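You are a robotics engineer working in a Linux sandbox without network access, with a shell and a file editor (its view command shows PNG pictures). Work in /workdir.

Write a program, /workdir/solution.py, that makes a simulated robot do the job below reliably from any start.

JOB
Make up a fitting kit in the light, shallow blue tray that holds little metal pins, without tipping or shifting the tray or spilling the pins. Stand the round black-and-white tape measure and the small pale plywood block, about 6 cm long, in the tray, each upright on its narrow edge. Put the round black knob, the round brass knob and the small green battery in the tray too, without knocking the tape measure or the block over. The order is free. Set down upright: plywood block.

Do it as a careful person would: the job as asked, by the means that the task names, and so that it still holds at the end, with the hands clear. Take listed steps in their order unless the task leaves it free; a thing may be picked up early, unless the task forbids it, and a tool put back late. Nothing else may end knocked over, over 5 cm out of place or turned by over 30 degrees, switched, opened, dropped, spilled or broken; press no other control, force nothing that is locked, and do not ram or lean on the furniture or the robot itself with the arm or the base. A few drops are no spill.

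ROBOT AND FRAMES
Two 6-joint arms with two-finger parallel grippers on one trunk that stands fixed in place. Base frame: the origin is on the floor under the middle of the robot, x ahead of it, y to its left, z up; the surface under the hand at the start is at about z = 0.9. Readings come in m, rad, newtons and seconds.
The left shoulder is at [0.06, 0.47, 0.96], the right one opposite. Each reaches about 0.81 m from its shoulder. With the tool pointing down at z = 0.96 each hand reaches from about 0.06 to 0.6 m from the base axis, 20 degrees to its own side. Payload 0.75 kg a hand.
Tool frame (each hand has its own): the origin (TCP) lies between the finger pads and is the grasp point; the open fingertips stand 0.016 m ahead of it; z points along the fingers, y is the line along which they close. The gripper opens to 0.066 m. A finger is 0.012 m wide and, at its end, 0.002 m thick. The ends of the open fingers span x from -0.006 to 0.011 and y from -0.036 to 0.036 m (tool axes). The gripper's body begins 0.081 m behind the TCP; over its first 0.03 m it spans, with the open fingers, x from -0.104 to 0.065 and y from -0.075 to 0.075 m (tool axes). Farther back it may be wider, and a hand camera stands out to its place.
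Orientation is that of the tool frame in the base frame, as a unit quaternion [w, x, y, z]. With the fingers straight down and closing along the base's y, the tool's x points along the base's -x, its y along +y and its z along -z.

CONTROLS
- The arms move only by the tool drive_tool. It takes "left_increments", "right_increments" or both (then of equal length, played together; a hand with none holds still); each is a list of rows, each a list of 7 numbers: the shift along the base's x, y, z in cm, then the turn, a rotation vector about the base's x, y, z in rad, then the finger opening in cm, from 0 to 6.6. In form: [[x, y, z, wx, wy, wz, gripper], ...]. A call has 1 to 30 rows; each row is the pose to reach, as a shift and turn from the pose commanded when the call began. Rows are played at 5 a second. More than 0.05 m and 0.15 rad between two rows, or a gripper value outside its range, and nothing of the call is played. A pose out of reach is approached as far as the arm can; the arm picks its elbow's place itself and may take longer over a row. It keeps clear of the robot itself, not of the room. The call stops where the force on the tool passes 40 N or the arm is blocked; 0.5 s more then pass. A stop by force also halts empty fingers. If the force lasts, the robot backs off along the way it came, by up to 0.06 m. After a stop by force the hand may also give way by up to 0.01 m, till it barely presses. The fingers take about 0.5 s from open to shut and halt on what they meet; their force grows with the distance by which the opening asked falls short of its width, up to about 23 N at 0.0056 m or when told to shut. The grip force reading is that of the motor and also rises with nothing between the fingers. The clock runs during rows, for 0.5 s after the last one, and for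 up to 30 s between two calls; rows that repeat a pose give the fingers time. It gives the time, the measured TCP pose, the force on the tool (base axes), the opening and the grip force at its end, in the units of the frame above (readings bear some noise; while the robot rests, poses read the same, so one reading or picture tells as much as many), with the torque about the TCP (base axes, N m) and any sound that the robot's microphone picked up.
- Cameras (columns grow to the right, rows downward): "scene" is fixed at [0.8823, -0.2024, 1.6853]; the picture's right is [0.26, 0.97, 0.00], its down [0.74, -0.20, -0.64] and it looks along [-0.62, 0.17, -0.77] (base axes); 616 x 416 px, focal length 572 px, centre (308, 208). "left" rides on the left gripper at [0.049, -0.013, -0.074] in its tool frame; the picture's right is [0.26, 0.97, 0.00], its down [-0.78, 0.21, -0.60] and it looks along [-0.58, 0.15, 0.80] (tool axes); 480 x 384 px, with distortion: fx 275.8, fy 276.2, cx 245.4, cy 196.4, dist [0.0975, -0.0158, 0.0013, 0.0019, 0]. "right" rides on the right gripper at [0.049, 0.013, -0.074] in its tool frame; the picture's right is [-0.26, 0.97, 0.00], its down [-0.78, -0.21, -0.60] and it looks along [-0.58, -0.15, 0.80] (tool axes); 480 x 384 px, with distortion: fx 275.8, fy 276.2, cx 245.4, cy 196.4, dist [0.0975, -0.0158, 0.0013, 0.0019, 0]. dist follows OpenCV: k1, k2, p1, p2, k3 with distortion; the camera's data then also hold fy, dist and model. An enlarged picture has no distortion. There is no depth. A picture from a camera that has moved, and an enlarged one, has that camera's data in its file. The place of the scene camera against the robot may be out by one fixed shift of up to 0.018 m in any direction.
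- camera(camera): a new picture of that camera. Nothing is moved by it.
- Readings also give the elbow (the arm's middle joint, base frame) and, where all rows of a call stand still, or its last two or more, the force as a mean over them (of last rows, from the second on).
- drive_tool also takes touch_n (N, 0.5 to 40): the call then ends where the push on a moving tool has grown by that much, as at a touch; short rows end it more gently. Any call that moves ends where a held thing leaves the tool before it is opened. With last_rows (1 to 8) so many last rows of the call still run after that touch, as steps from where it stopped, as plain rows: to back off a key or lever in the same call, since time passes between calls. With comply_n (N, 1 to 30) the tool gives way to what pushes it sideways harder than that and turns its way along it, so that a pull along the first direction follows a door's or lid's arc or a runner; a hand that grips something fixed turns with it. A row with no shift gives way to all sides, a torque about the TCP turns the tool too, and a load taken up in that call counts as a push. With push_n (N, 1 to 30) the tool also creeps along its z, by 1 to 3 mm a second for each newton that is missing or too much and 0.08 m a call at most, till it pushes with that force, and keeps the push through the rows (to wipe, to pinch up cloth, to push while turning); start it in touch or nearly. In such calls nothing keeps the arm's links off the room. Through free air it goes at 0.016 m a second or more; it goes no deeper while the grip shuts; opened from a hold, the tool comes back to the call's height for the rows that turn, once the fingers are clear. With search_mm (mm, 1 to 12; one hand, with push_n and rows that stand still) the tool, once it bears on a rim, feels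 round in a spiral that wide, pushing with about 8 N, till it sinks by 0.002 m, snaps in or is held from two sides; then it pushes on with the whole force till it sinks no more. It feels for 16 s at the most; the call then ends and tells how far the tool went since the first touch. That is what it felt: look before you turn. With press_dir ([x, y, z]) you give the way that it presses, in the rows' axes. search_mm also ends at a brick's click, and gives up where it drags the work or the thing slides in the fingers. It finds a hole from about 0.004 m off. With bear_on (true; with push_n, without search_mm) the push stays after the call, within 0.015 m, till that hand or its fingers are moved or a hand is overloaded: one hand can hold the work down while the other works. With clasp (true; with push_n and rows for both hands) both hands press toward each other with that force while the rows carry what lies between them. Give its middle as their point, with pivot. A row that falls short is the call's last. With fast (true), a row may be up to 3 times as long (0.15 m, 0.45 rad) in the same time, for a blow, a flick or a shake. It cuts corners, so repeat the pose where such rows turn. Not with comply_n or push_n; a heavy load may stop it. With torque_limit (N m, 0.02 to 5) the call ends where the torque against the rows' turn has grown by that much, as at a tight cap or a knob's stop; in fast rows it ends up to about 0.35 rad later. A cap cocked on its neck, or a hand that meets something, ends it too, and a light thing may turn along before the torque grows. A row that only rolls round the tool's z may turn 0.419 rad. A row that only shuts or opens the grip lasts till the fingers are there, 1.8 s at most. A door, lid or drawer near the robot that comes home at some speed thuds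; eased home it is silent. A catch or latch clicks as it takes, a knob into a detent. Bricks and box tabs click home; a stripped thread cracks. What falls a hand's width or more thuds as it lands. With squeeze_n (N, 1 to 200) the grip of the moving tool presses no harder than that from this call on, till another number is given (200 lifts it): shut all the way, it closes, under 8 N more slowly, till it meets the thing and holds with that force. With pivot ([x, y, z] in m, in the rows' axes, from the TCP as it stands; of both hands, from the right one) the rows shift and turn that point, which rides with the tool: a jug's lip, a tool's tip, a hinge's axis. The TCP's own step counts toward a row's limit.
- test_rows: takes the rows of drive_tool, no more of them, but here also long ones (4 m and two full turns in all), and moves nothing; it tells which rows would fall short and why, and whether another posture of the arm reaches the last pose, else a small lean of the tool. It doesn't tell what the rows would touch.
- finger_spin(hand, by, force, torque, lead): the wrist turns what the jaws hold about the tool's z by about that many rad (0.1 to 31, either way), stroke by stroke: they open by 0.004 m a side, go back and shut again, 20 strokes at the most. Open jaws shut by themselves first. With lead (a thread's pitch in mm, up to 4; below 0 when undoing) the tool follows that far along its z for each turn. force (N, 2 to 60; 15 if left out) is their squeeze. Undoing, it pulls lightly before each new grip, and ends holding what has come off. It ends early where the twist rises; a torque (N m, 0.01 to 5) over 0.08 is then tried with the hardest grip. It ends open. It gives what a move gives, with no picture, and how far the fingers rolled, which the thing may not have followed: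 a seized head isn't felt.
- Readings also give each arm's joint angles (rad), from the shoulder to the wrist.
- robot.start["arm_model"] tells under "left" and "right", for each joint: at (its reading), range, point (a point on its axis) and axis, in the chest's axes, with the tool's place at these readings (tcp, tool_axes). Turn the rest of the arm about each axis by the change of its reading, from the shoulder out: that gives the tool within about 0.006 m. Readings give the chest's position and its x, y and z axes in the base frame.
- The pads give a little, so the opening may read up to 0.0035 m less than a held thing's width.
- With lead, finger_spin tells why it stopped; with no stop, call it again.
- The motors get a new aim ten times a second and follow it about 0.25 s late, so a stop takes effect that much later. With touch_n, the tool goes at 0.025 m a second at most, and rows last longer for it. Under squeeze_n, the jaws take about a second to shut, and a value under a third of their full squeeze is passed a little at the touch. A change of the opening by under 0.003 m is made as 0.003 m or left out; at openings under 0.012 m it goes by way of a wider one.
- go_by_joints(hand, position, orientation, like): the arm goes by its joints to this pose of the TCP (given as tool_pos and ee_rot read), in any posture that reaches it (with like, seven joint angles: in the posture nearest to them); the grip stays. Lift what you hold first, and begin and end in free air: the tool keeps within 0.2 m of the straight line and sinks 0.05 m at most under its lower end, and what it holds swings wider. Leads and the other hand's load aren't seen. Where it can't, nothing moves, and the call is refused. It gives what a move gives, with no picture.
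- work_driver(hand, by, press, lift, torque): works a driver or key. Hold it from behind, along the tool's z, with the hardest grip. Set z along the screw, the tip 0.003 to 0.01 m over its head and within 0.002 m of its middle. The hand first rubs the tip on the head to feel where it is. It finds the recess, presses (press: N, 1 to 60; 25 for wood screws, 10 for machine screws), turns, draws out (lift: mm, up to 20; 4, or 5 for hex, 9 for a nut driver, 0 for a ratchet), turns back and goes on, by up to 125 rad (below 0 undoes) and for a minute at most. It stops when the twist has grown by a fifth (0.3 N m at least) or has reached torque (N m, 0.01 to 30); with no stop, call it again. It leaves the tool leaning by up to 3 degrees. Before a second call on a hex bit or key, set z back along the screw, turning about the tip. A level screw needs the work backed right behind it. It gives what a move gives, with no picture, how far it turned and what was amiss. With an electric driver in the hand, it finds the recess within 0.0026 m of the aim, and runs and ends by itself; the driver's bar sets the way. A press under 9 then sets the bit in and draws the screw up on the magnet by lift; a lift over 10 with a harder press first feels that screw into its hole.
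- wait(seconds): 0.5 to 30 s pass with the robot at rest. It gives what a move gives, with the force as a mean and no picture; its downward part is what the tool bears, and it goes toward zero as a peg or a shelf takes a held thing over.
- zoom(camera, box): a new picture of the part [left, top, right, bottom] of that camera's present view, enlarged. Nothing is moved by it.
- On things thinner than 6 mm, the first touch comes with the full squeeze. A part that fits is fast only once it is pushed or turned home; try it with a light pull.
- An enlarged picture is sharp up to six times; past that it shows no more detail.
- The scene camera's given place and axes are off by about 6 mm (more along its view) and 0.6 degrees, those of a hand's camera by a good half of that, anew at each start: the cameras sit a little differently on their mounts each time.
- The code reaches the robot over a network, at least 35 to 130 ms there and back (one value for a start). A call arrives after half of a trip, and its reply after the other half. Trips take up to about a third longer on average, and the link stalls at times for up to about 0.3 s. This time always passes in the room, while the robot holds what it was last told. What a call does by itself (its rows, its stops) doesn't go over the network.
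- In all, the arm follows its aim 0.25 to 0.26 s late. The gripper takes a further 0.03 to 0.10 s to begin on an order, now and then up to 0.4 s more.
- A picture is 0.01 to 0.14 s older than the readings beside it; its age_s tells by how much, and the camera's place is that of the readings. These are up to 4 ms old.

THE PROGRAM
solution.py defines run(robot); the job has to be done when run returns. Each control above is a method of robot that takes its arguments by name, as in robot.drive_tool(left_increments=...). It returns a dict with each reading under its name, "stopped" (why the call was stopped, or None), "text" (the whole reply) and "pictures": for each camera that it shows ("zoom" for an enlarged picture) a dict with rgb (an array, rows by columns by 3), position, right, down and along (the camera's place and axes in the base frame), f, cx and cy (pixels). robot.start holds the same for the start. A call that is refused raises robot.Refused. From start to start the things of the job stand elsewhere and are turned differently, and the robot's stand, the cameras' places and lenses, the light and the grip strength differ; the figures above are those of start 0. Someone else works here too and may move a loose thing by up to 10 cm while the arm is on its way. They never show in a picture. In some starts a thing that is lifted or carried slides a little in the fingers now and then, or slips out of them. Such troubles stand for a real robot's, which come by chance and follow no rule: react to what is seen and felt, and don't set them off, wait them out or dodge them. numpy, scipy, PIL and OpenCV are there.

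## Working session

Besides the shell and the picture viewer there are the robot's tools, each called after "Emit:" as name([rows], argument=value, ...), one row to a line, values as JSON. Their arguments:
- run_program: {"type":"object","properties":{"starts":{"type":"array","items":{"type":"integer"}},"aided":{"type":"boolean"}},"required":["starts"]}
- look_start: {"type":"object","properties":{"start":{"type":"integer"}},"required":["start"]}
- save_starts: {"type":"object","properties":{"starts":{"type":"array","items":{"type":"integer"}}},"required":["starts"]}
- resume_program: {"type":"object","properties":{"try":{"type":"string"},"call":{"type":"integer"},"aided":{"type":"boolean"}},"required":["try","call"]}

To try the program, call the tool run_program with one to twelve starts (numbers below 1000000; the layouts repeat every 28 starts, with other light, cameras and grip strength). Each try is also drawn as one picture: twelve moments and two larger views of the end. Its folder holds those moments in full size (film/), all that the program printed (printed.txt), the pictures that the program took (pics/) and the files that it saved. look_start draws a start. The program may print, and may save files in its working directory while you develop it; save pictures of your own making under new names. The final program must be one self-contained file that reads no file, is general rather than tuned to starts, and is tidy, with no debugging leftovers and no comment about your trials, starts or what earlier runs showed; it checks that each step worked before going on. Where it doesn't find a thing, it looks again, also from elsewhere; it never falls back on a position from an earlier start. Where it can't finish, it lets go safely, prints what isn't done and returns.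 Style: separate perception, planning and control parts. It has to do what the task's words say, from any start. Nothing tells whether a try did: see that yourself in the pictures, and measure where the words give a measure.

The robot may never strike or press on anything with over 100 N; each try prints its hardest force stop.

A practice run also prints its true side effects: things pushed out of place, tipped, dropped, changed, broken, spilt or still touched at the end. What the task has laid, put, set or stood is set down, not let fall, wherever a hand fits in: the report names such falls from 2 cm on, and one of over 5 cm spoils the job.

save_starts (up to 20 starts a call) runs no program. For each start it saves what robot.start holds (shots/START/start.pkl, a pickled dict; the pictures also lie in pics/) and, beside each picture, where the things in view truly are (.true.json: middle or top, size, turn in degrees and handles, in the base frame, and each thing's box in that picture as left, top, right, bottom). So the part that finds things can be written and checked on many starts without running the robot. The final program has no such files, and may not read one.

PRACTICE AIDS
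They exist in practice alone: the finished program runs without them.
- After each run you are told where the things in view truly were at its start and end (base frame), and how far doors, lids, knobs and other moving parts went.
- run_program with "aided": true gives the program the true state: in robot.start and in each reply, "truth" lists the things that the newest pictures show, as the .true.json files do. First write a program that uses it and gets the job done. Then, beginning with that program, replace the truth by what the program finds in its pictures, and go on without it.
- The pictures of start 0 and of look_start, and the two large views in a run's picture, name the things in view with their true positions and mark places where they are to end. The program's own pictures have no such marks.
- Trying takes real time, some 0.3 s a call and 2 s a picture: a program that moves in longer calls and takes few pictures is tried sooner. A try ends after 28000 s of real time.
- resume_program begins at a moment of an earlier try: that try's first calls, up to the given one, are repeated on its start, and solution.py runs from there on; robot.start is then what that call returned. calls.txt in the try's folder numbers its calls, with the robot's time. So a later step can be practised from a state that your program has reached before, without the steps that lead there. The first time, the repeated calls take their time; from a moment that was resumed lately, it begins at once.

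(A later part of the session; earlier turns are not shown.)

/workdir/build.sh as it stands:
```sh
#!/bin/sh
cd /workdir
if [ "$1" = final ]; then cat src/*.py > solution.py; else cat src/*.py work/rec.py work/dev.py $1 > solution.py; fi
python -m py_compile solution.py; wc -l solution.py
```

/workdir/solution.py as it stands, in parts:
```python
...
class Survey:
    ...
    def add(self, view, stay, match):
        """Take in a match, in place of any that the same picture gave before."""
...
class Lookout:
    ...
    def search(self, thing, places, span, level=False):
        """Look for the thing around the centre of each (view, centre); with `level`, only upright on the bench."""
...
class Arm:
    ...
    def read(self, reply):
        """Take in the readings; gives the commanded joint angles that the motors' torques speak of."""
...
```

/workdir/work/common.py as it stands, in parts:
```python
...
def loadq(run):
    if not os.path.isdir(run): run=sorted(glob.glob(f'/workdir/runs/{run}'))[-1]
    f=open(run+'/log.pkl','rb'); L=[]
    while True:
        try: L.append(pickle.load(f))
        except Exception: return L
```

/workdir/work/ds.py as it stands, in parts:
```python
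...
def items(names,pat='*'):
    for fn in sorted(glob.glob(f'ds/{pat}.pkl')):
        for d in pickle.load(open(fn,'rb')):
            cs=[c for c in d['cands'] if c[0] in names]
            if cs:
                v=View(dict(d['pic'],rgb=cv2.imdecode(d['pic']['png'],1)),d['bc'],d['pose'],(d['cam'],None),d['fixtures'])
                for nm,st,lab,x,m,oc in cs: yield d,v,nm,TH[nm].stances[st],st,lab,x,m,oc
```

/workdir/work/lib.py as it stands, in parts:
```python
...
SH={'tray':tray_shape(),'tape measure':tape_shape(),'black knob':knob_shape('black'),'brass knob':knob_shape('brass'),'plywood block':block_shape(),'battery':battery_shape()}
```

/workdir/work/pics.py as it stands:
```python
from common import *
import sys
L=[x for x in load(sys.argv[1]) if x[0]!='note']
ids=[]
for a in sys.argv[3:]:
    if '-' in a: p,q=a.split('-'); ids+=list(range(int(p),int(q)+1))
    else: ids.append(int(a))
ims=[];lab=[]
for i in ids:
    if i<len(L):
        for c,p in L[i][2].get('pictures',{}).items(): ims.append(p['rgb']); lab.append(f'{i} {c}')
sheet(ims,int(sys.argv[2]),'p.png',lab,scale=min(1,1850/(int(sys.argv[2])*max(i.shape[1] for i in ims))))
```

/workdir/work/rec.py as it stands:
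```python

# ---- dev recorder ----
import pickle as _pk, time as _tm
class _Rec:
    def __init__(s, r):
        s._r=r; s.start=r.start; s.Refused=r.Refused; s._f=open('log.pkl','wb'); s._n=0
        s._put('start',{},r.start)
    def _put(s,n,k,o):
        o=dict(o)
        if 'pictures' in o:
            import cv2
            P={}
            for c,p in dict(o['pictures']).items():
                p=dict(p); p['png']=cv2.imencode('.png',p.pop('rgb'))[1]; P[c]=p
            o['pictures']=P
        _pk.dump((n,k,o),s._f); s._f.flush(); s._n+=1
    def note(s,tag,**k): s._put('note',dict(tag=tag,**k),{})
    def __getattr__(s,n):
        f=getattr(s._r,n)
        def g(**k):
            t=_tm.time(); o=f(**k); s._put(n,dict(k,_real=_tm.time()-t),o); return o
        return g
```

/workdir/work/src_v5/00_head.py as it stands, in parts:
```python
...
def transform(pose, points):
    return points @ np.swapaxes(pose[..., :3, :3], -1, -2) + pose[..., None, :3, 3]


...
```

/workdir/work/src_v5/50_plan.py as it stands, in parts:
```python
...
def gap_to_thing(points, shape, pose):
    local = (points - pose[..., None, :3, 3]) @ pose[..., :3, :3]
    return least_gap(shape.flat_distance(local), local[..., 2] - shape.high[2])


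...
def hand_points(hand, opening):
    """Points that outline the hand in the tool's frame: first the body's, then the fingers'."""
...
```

```bash
cd /workdir/work; cat > q8.py <<'E'
from lib import *
run=sys.argv[1]; L=[x for x in loadq(run) if x[0]!='note']
for n in map(int,sys.argv[2:]):
    name,k,o=L[n]; h='left' if 'left_increments' in k else 'right'
    print(n,name,h,o['time_s']); print(np.array(k[h+'_increments'])*[10,10,10,57,57,57,10]); print(o['text'][:600] if 'text' in o else '')
E
python q8.py ../runs/014_start215 164 165 166 | cut -c1-200; python pics.py ../runs/014_start215 3 147 156 157 171 178 152
```

```text
164 drive_tool right 246.9
[[-0.2  0.5 20.2  1.1 -1.2  0.1 40.7]
 [-0.4  0.4 23.6  1.1 -1.2  0.1 40.7]
 [-1.   0.1 32.7  1.1 -1.2  0.1 40.7]
 [-1.   0.1 23.7  0.2  0.1  0.2 40.7]
 [-1.2  0.1 27.2  0.2  0.1  0.2 40.7]
 [-1.2  0.1 27.2  0.2  0.1  0.2 40.7]
 [-1.2  0.1 27.1  0.2  0.1  0.2 40.7]
 [-1.2  0.1 27.1  0.2  0.1  0.2 40.7]
 [-1.2  0.1 27.1  0.2  0.1  0.2 40.7]
 [-1.2  0.1 27.1  0.2  0.1  0.2 40.7]
 [-1.4 -0.2 25.   0.   0.2  0.2 40.7]]
time_s: 246.9
left_tool_pos: [0.3049, 0.5887, 1.1218]
left_ee_rot: [0.001, 0.034, 0.999, -0.043]
left_wrist_force: [-0.4, 1.6, 0.2]
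left_wrist_torque: [-0.04, 0.0, -0.01]
left_width: 0.066
left_gripper_force: 0.0
left_joint angles: [-0.504, -0.244, 0.0, 1.63, 0.075, 1.798, -0.559]
left_elbow: [0.0471, 0.463, 1.265]
right_tool_pos: [0.542, -0.0636, 0.9555]
right_ee_rot: [0.183, -0.512, 0.828, 0.139]
right_wrist_force: [10.3, 6.9, 3.9]
right_wrist_torque: [-0.2, 0.34, 0.09]
right_width: 0.0406
right_gripper_force: 0.0
right_joint angles: [0.623, 0.785, 0.0, 0.771, 0.265, 1.203, -0.536]
right_elb
165 drive_tool right 253.8
[[ 0.7  0.5  1.8  0.1 -0.2  0.2 40.7]
 [ 0.5  0.4  5.5  0.1 -0.2  0.2 40.7]
 [ 0.5  0.4  5.5  0.1 -0.2  0.2 40.7]
 [ 0.6  0.5  5.1  0.1 -0.2  0.2 40.7]
 [ 0.6  0.5  5.1  0.1 -0.2  0.2 40.7]
 [-0.2  0.  15.4  0.1 -0.2  0.3 40.7]
 [-0.2  0.  15.4  0.1 -0.2  0.3 40.7]
 [ 0.9  0.6  1.9 -0.5  0.6  0.2 40.7]
 [ 0.9  0.6  1.9 -0.5  0.6  0.2 40.7]
 [-1.3 -0.6 28.5  0.  -0.2  0.4 40.7]
 [-1.3 -0.6 28.5  0.  -0.2  0.4 40.7]
 [ 0.7  0.6 13.  -0.5  0.6  0.3 40.7]
 [ 0.7  0.6 13.  -0.5  0.6  0.3 40.7]
 [-2.7 -1.4 42.   0.  -0.2  0.6 40.7]
 [-2.7 -1.4 42.   0.  -0.2  0.6 40.7]
 [ 0.5  0.6 24.  -0.5  0.6  0.4 40.7]
 [ 0.5  0.6 24.  -0.5  0.6  0.4 40.7]
 [-2.4 -1.2 46.4  0.  -0.2  0.6 40.7]
 [-2.4 -1.2 46.4  0.  -0.2  0.6 40.7]
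 [ 0.4  0.7 29.6 -0.5  0.6  0.4 40.7]
 [ 0.4  0.7 29.6 -0.5  0.6  0.4 40.7]
 [-2.7 -1.4 51.9 -0.  -0.2  0.7 40.7]
 [-2.7 -1.4 51.9 -0.  -0.2  0.7 40.7]
 [ 0.3  0.6 35.1 -0.5  0.6  0.5 40.7]
 [ 0.3  0.6 35.1 -0.5  0.6  0.5 40.7]
 [-3.4 -1.8 57.7 -0.  -0.3  0.8 40.7]
 [-3.4 -1.8 57.7 -0.  -0.3  0.8 40.7]
 [ 0.3  0.7 39.6 -0.5  0.5  0.5 40.7]
 [ 0.3  0.7 39.6 -0.5  0.5  0.5 40.7]
 [-3.6 -2.  62.  -0.  -0.3  0.8 40.7]]
time_s: 253.8
left_tool_pos: [0.3049, 0.5887, 1.1218]
left_ee_rot: [0.001, 0.034, 0.999, -0.043]
left_wrist_force: [0.3, 0.2, -0.1]
left_wrist_torque: [0.01, -0.01, -0.03]
left_width: 0.066
left_gripper_force: 0.0
left_joint angles: [-0.504, -0.244, 0.0, 1.63, 0.075, 1.798, -0.559]
left_elbow: [0.0471, 0.463, 1.265]
right_tool_pos: [0.5392, -0.0653, 1.0142]
right_ee_rot: [0.181, -0.515, 0.826, 0.138]
right_wrist_force: [11.9, 7.7, 4.7]
right_wrist_torque: [-0.27, 0.15, 0.02]
right_width: 0.0406
right_gripper_force: 0.1
right_joint angles: [0.623, 0.827, 0.0, 0.494, 0.251, 1.436, -0.478]
right_
166 drive_tool right 256.6
[[  0.    0.    0.    0.    0.    0.   40.7]
 [  3.7   2.5 -18.   -0.5   0.8  -0.2  40.7]
 [  3.7   2.5 -18.   -0.5   0.8  -0.2  40.7]
 [  0.   -0.    2.7  -0.   -0.    0.   40.7]
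 [  0.   -0.    2.7  -0.   -0.    0.   40.7]
 [  3.6   2.5 -14.7  -0.5   0.8  -0.2  40.7]
 [  3.6   2.5 -14.7  -0.5   0.8  -0.2  40.7]
 [  3.6   2.5 -14.7  -0.5   0.8  -0.2  40.7]
 [  3.6   2.5 -14.7  -0.5   0.8  -0.2  40.7]
 [  2.3   1.5  -4.6  -0.1   0.1  -0.1  40.7]]
time_s: 256.6
left_tool_pos: [0.3049, 0.5887, 1.1218]
left_ee_rot: [0.001, 0.034, 0.999, -0.043]
left_wrist_force: [-0.3, -0.3, 0.0]
left_wrist_torque: [0.01, 0.03, -0.03]
left_width: 0.066
left_gripper_force: 0.0
left_joint angles: [-0.504, -0.244, 0.0, 1.63, 0.075, 1.798, -0.559]
left_elbow: [0.0471, 0.463, 1.265]
right_tool_pos: [0.5423, -0.0632, 1.0044]
right_ee_rot: [0.174, -0.516, 0.827, 0.138]
right_wrist_force: [18.9, 14.4, 5.7]
right_wrist_torque: [-0.29, 0.21, 0.04]
right_width: 0.0406
right_gripper_force: 0.0
right_joint angles: [0.623, 0.871, 0.0, 0.442, 0.25, 1.456, -0.475]
right_
```

View /workdir/work/p.png

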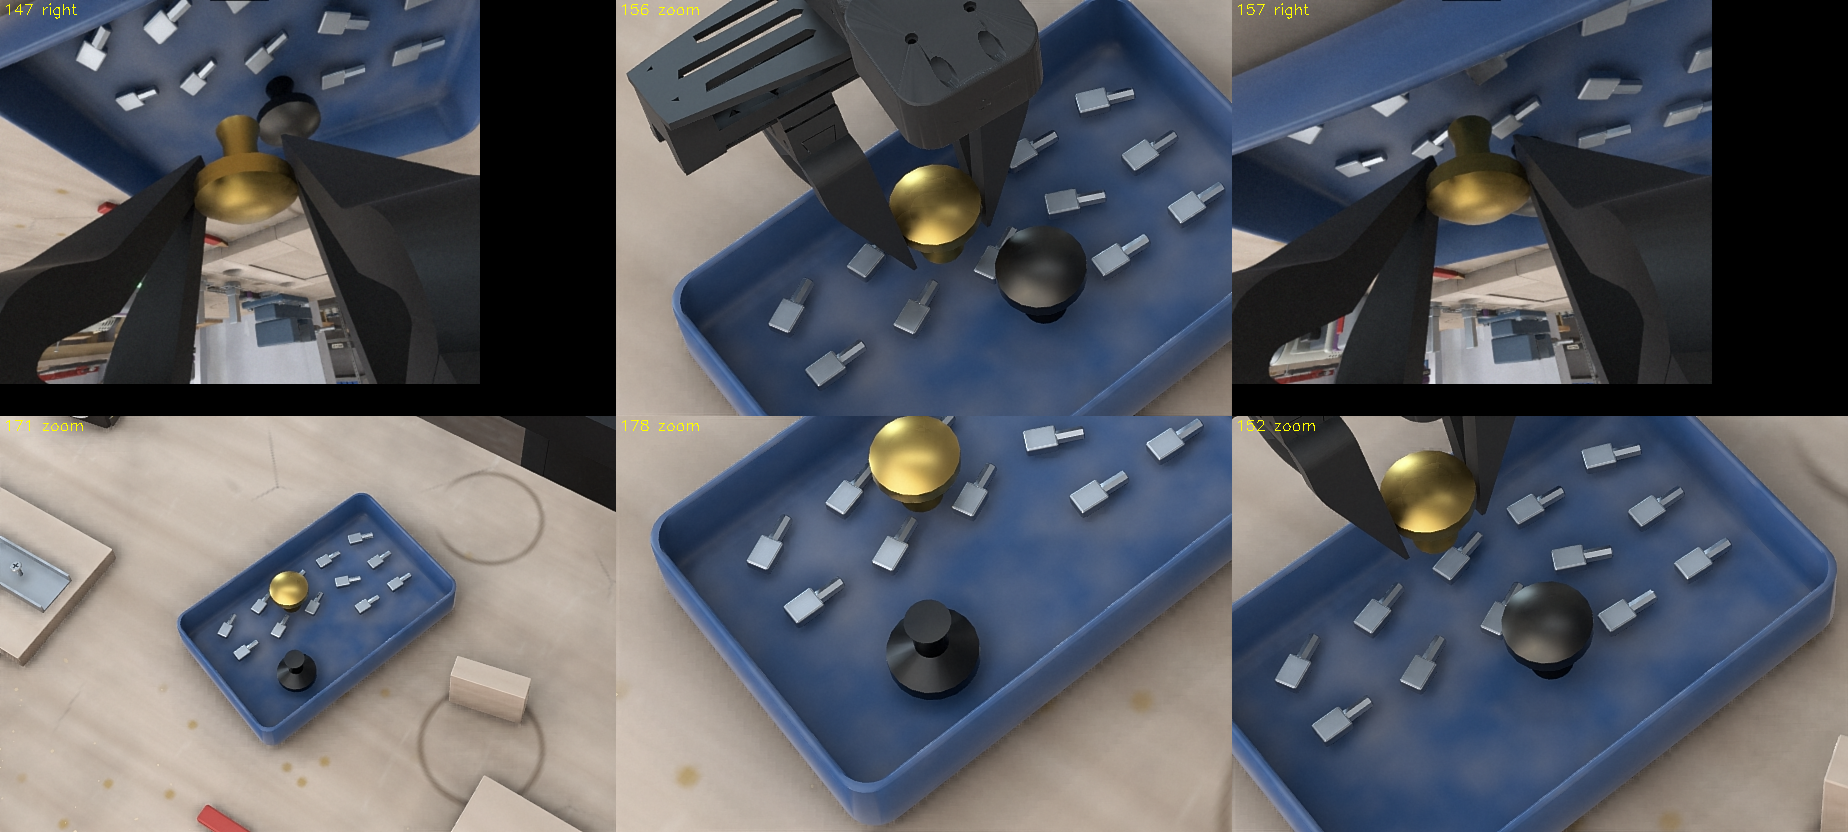

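```bash
cd /workdir/work; cat > q9.py <<'E'
from lib import *
import glob
for run in sorted(sum([glob.glob('../runs/'+a) for a in sys.argv[1:]],[])):
    L=loadq(run); n=0; est=None; out=[]
    for name,k,o in L:
        if name!='note': n+=1; continue
        if k['tag']=='track': est=k['est']
        if k['tag']=='transfer': tr=k
        if k['tag']=='release' and tr['into']:
            pts=transform(k['tool'],hand_points(tr['hand'],k['width']+.012))
            g={a:round(float(gap_to_thing(pts,SH[a],P))*1e3,1) for a,(s,P,c) in est.items() if a not in('tray',k['name']) and not s}
            g={a:b for a,b in g.items() if b<12}
            if g: out.append((n-1,k['name'][:5],g))
    print(run[8:],out)
E
python q9.py '014_*' '011_*' '009_*'; python - <<'E'
import sys; sys.path.insert(0,'.')
from lib import *
L=[x for x in loadq('../runs/014_start215') if x[0]!='note']
for n in range(158,167): print(n,L[n][2]['time_s'],[(t['centre'],t.get('tilt')) for t in L[n][2].get('truth',[]) if t['name']=='black knob'])
E
```

```text
009_start0 [(232, 'batte', {'brass knob': 8.8})]
009_start1 [(188, 'black', {'brass knob': 11.3}), (236, 'tape ', {'brass knob': 9.1}), (280, 'plywo', {'brass knob': 9.7})]
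009_start12 []
009_start13 [(183, 'plywo', {'battery': 9.5, 'brass knob': 11.0}), (229, 'black', {'brass knob': 7.8})]
009_start14 []
009_start15 [(201, 'batte', {'brass knob': 7.1}), (250, 'plywo', {'brass knob': 6.4})]
009_start16 []
009_start17 [(359, 'plywo', {'battery': 10.5})]
009_start2 []
009_start3 [(317, 'brass', {'plywood block': 10.8, 'battery': 10.3})]
009_start4 []
009_start6 []
011_start33 []
011_start37 []
011_start46 [(354, 'plywo', {'brass knob': 10.2})]
011_start47 [(383, 'plywo', {'battery': 7.0})]
011_start48 [(157, 'brass', {'battery': 9.6}), (213, 'black', {'brass knob': 11.8}), (265, 'tape ', {'brass knob': 11.4, 'black knob': 8.9}), (318, 'plywo', {'battery': 10.6, 'brass knob': 6.7})]
011_start49 [(206, 'brass', {'black knob': 9.5}), (423, 'tape ', {'black knob': 10.8})]
011_start50 []
011_start51 [(266, 'tape ', {'black knob': 11.0}), (374, 'brass', {'black knob': 9.6})]
011_start52 [(191, 'black', {'battery': 8.5})]
011_start53 [(211, 'brass', {'tape measure': 6.7})]
011_start54 [(277, 'plywo', {'black knob': 8.7})]
011_start55 []
014_start122 [(191, 'batte', {'black knob': 7.5}), (243, 'brass', {'battery': 9.2})]
014_start123 [(208, 'black', {'battery': 11.0})]
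014_start144 [(300, 'brass', {'battery': 8.1})]
014_start209 []
014_start210 []
014_start211 []
014_start212 [(216, 'brass', {'black knob': 11.6}), (277, 'plywo', {'black knob': 10.4})]
014_start213 [(215, 'brass', {'black knob': 7.7}), (325, 'tape ', {'brass knob': 10.6})]
014_start214 [(267, 'brass', {'tape measure': 8.3})]
014_start215 []
014_start216 [(209, 'tape ', {'black knob': 7.6}), (289, 'brass', {'battery': 9.4})]
014_start217 [(255, 'plywo', {'battery': 8.6, 'black knob': 8.6}), (366, 'brass', {'black knob': 5.4}), (476, 'tape ', {'black knob': 9.3})]
158 236.3 [([0.537, -0.022, 0.92], 0)]
159 238.1 [([0.537, -0.022, 0.92], 0)]
160 240.0 [([0.537, -0.022, 0.92], 0)]
161 241.8 [([0.538, -0.021, 0.92], 0)]
162 242.8 [([0.538, -0.021, 0.92], 0)]
163 244.2 [([0.538, -0.021, 0.92], 0)]
164 246.9 [([0.538, -0.021, 0.92], 0)]
165 253.8 [([0.592, -0.021, 0.92], 180)]
166 256.6 [([0.592, -0.021, 0.92], 180)]
```

```bash
cd /workdir/work; ls ../runs/014_start123; python ana.py ../runs/014_start123 236 243 truth,release,open,load,move,drive | cut -c1-200;  python ana.py ../runs/014_start144 386 390 truth,release,open,load,move,drive | cut -c1-200; grep -l "slipped" ../runs/*/printed.txt | xargs grep -H slipped
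```

```text
calls.txt
film
film.png
log.pkl
pics
printed.txt
solution.py
#236 drive right 7 [ 520.5 -146.7  993.1] [-9.8 -3.7 -4.1] 0.0517 None
#236 move right 0.04 [ 521.5 -143.6  990.6] err [ 0.6 -0.3 -1.7 -0.   0.2 -0.2]
#237 drive right 9 [ 520.  -125.   963.5] [3.8 1.3 1.1] 0.0517 None
#237 move right 0.05 [ 520.5 -122.   961. ] err [ 0.3 -0.4 -0.3 -0.1  0.2 -0.3]
#238 drive right 9 [ 519.3 -117.9  951.4] [-7.  -4.3 -2.4] 0.0517 None
#238 move right 0.02 [ 520. -115.  950.] err [ 0.  -0.6 -1.  -0.1  0.1  0. ]
#239 TRUE tape measure [ 518. -113.  933.   91.    1.] d [1. 0. 0. 0. 0.]
#239 drive right 3 [ 519.4 -117.9  951.5] [-6.  -4.   0.4] 0.0315 None
#239 open right 0 31.5
#240 TRUE tape measure [ 517. -111.  933.   91.    1.] d [-1.  2.  0.  0.  0.]
#240 drive right 11 [ 518.5 -117.2 1005.3] [2.9 0.8 2.4] 0.0 stopped in row 8 (right hand): the held thing left the tool; the commanded pose is now the measured one
#240 release tape measure [ 519.5 -110.1  953.6] mid [ 519.3 -110.1  988.1] tilt 0.6 w 0.0 slide 
#241 drive right 2 [ 518.4 -116.8 1005.8] [-6.9 -2.4 -3.3] 0.0 None
#242 drive right 3 [ 518.1 -116.7 1005.8] [1.7 0.1 1.1] 0.0437 None
#242 open right 43.5 43.7
#243 drive right 17 [ 519.1 -116.8 1032.1] [14.1  6.3  5.3] 0.0437 None
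#243 move right 0.05 [ 520.6 -113.4 1030.7] err [ 1.6 -0.3  1.6  0.2 -0.1 -0.3]
#386 drive left 9 [372.6 -67.6 949.8] [-5.9  6.3 -2.6] 0.0512 None
#386 move left 0.02 [371.5 -70.3 950.1] err [-0.3  0.3 -0.1  0.3 -0.2 -0.3]
#387 TRUE tape measure [371. -74. 933. -73.   0.] d [ 0.  0.  0.  1. -1.]
#387 drive left 3 [372.8 -67.3 949.7] [-0.2 -1.2  1.6] 0.0317 None
#387 open left 0 31.7
#388 TRUE tape measure [368. -76. 933. -74.   1.] d [-3. -2.  0. -1.  1.]
#388 drive left 11 [ 372.3  -69.7 1003.7] [-5.9  6.5 -3. ] 0.0 stopped in row 8 (left hand): the held thing left the tool; the commanded pose is now the measured one
#388 release tape measure [372.2 -75.4 953.8] mid [372.1 -75.3 988.2] tilt 0.7 w 0.0 slide 
#389 drive left 2 [ 372.6  -70.  1003.1] [ 5.7 -6.1  2. ] 0.0 None
#390 drive left 3 [ 372.6  -70.2 1003.1] [ 1.7 -3.6  0.8] 0.0442 None
#390 open left 43.7 44.2
../runs/007_start9/printed.txt:Setback: the brass knob slipped out of the fingers.
../runs/009_start2/printed.txt:Setback: the brass knob slipped out of the fingers.
../runs/009_start2/printed.txt:Setback: the black knob slipped out of the fingers.
../runs/009_start2/printed.txt:Setback: the black knob slipped out of the fingers.
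../runs/009_start3/printed.txt:Setback: the brass knob slipped out of the fingers.
../runs/009_start4/printed.txt:Setback: the brass knob slipped out of the fingers.
../runs/009_start4/printed.txt:Setback: the black knob slipped out of the fingers.
../runs/012_start123/printed.txt:Setback: the black knob slipped out of the fingers.
../runs/012_start144/printed.txt:Setback: the brass knob slipped out of the fingers.
../runs/014_start123/printed.txt:Setback: the tape measure slipped out of the fingers.
../runs/014_start144/printed.txt:Setback: the tape measure slipped out of the fingers.
```

```bash
cd /workdir/work; python summ.py '009_start[234]' '007_start9' | grep -E "^0|STOP\(" | cut -c1-330; cd ..; ./build.sh final; python -m pyflakes solution.py 2>&1 | head; python - <<'E'
import ast,re,collections
s=open('/workdir/solution.py').read(); t=ast.parse(s)
names=set()
for n in ast.walk(t):
    if isinstance(n,(ast.FunctionDef,ast.ClassDef)): names.add(n.name)
    if isinstance(n,ast.Name) and isinstance(n.ctx,ast.Store): names.add(n.id)
    if isinstance(n,ast.Attribute) and isinstance(n.ctx,ast.Store): names.add(n.attr)
    if isinstance(n,ast.arg): names.add(n.arg)
c=collections.Counter(re.findall(r'\w+',s))
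print('used once:',[n for n in names if c[n]<2])
for f in ast.walk(t):
    if isinstance(f,ast.FunctionDef):
        st={n.id for n in ast.walk(f) if isinstance(n,ast.Name) and isinstance(n.ctx,ast.Store)}|{a.arg for a in f.args.args}
        ld={n.id for n in ast.walk(f) if isinstance(n,ast.Name) and isinstance(n.ctx,ast.Load)}
        if st-ld-{'_'}: print(f.name,st-ld-{'_'})
print(max(map(len,s.splitlines())))
print([l for l in s.splitlines() if re.search(r'truth|trial|debug|TODO|open\(|pickle|start \d',l)])
E
```

```text
009_start2 
   #108 brs l25 c[0.9,1.2,1.0,1.5,4.0] w30.5 #125:STOP(the held thing left the tool; ) drop[0 0 0]t0>0 
   #154 blk l40 c[1.3,1.0,2.4,1.1,4.0] -blkl166 w30.5 #173:STOP(the held thing left the tool; ) drop[0 0 0]t70>70 -blks184 #188:search(blk,True,1) 
   #236 blk l40 c[5.5,1.0,2.4,1.1,4.0] w30.5 #253:STOP(the held thing left the tool; ) drop[0 0 0]t70>70 
009_start3 
   #202 brs l30 c[1.5,1.3,3.3] w30.4 #219:STOP(the held thing left the tool; ) drop[0 0 0]t70>70 -brss228 #230:search(brs,True,1) 
009_start4 
   #54 brs r25 STOPOVER c[5.0,4.1,1.6,1.6,3.8] w30.6 #72:STOP( the held thing left the tool;) drop[0 0 0]t70>70 -brss82 #84:search(brs,True,1) 
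   #85 blk l45 c[3.3,1.1,5.2,2.3,7.6] w30.6 #107:STOP(the held thing left the tool; ) drop[0 0 0]t70>70 -blks120 #123:search(blk,True,1) 
007_start9 
   #111 brs r45 c[0.9,1.4,2.0,1.0] w30.4 #132:STOP(: the held thing left the tool) drop[0 0 0]t0>0 
1908 solution.py
python3.13: No module named pyflakes
used once: []
142
[]
```

```bash
cd /workdir; ./build.sh final; cp solution.py work/final_v2.py; md5sum solution.py; tail -8 solution.py
```

```text
1908 solution.py
6a77e5ab77a06fda8572dc8851cd4554  solution.py


def run(robot):
    job = Job(robot)
    with carrying_on():
        job.work()
    left_over = [thing.name for thing in job.lookout.things if not (job.lookout.tray.stay and job.done(thing))]
    print(f"Not done: {', '.join(left_over)}." if left_over else "The kit is complete.")
```

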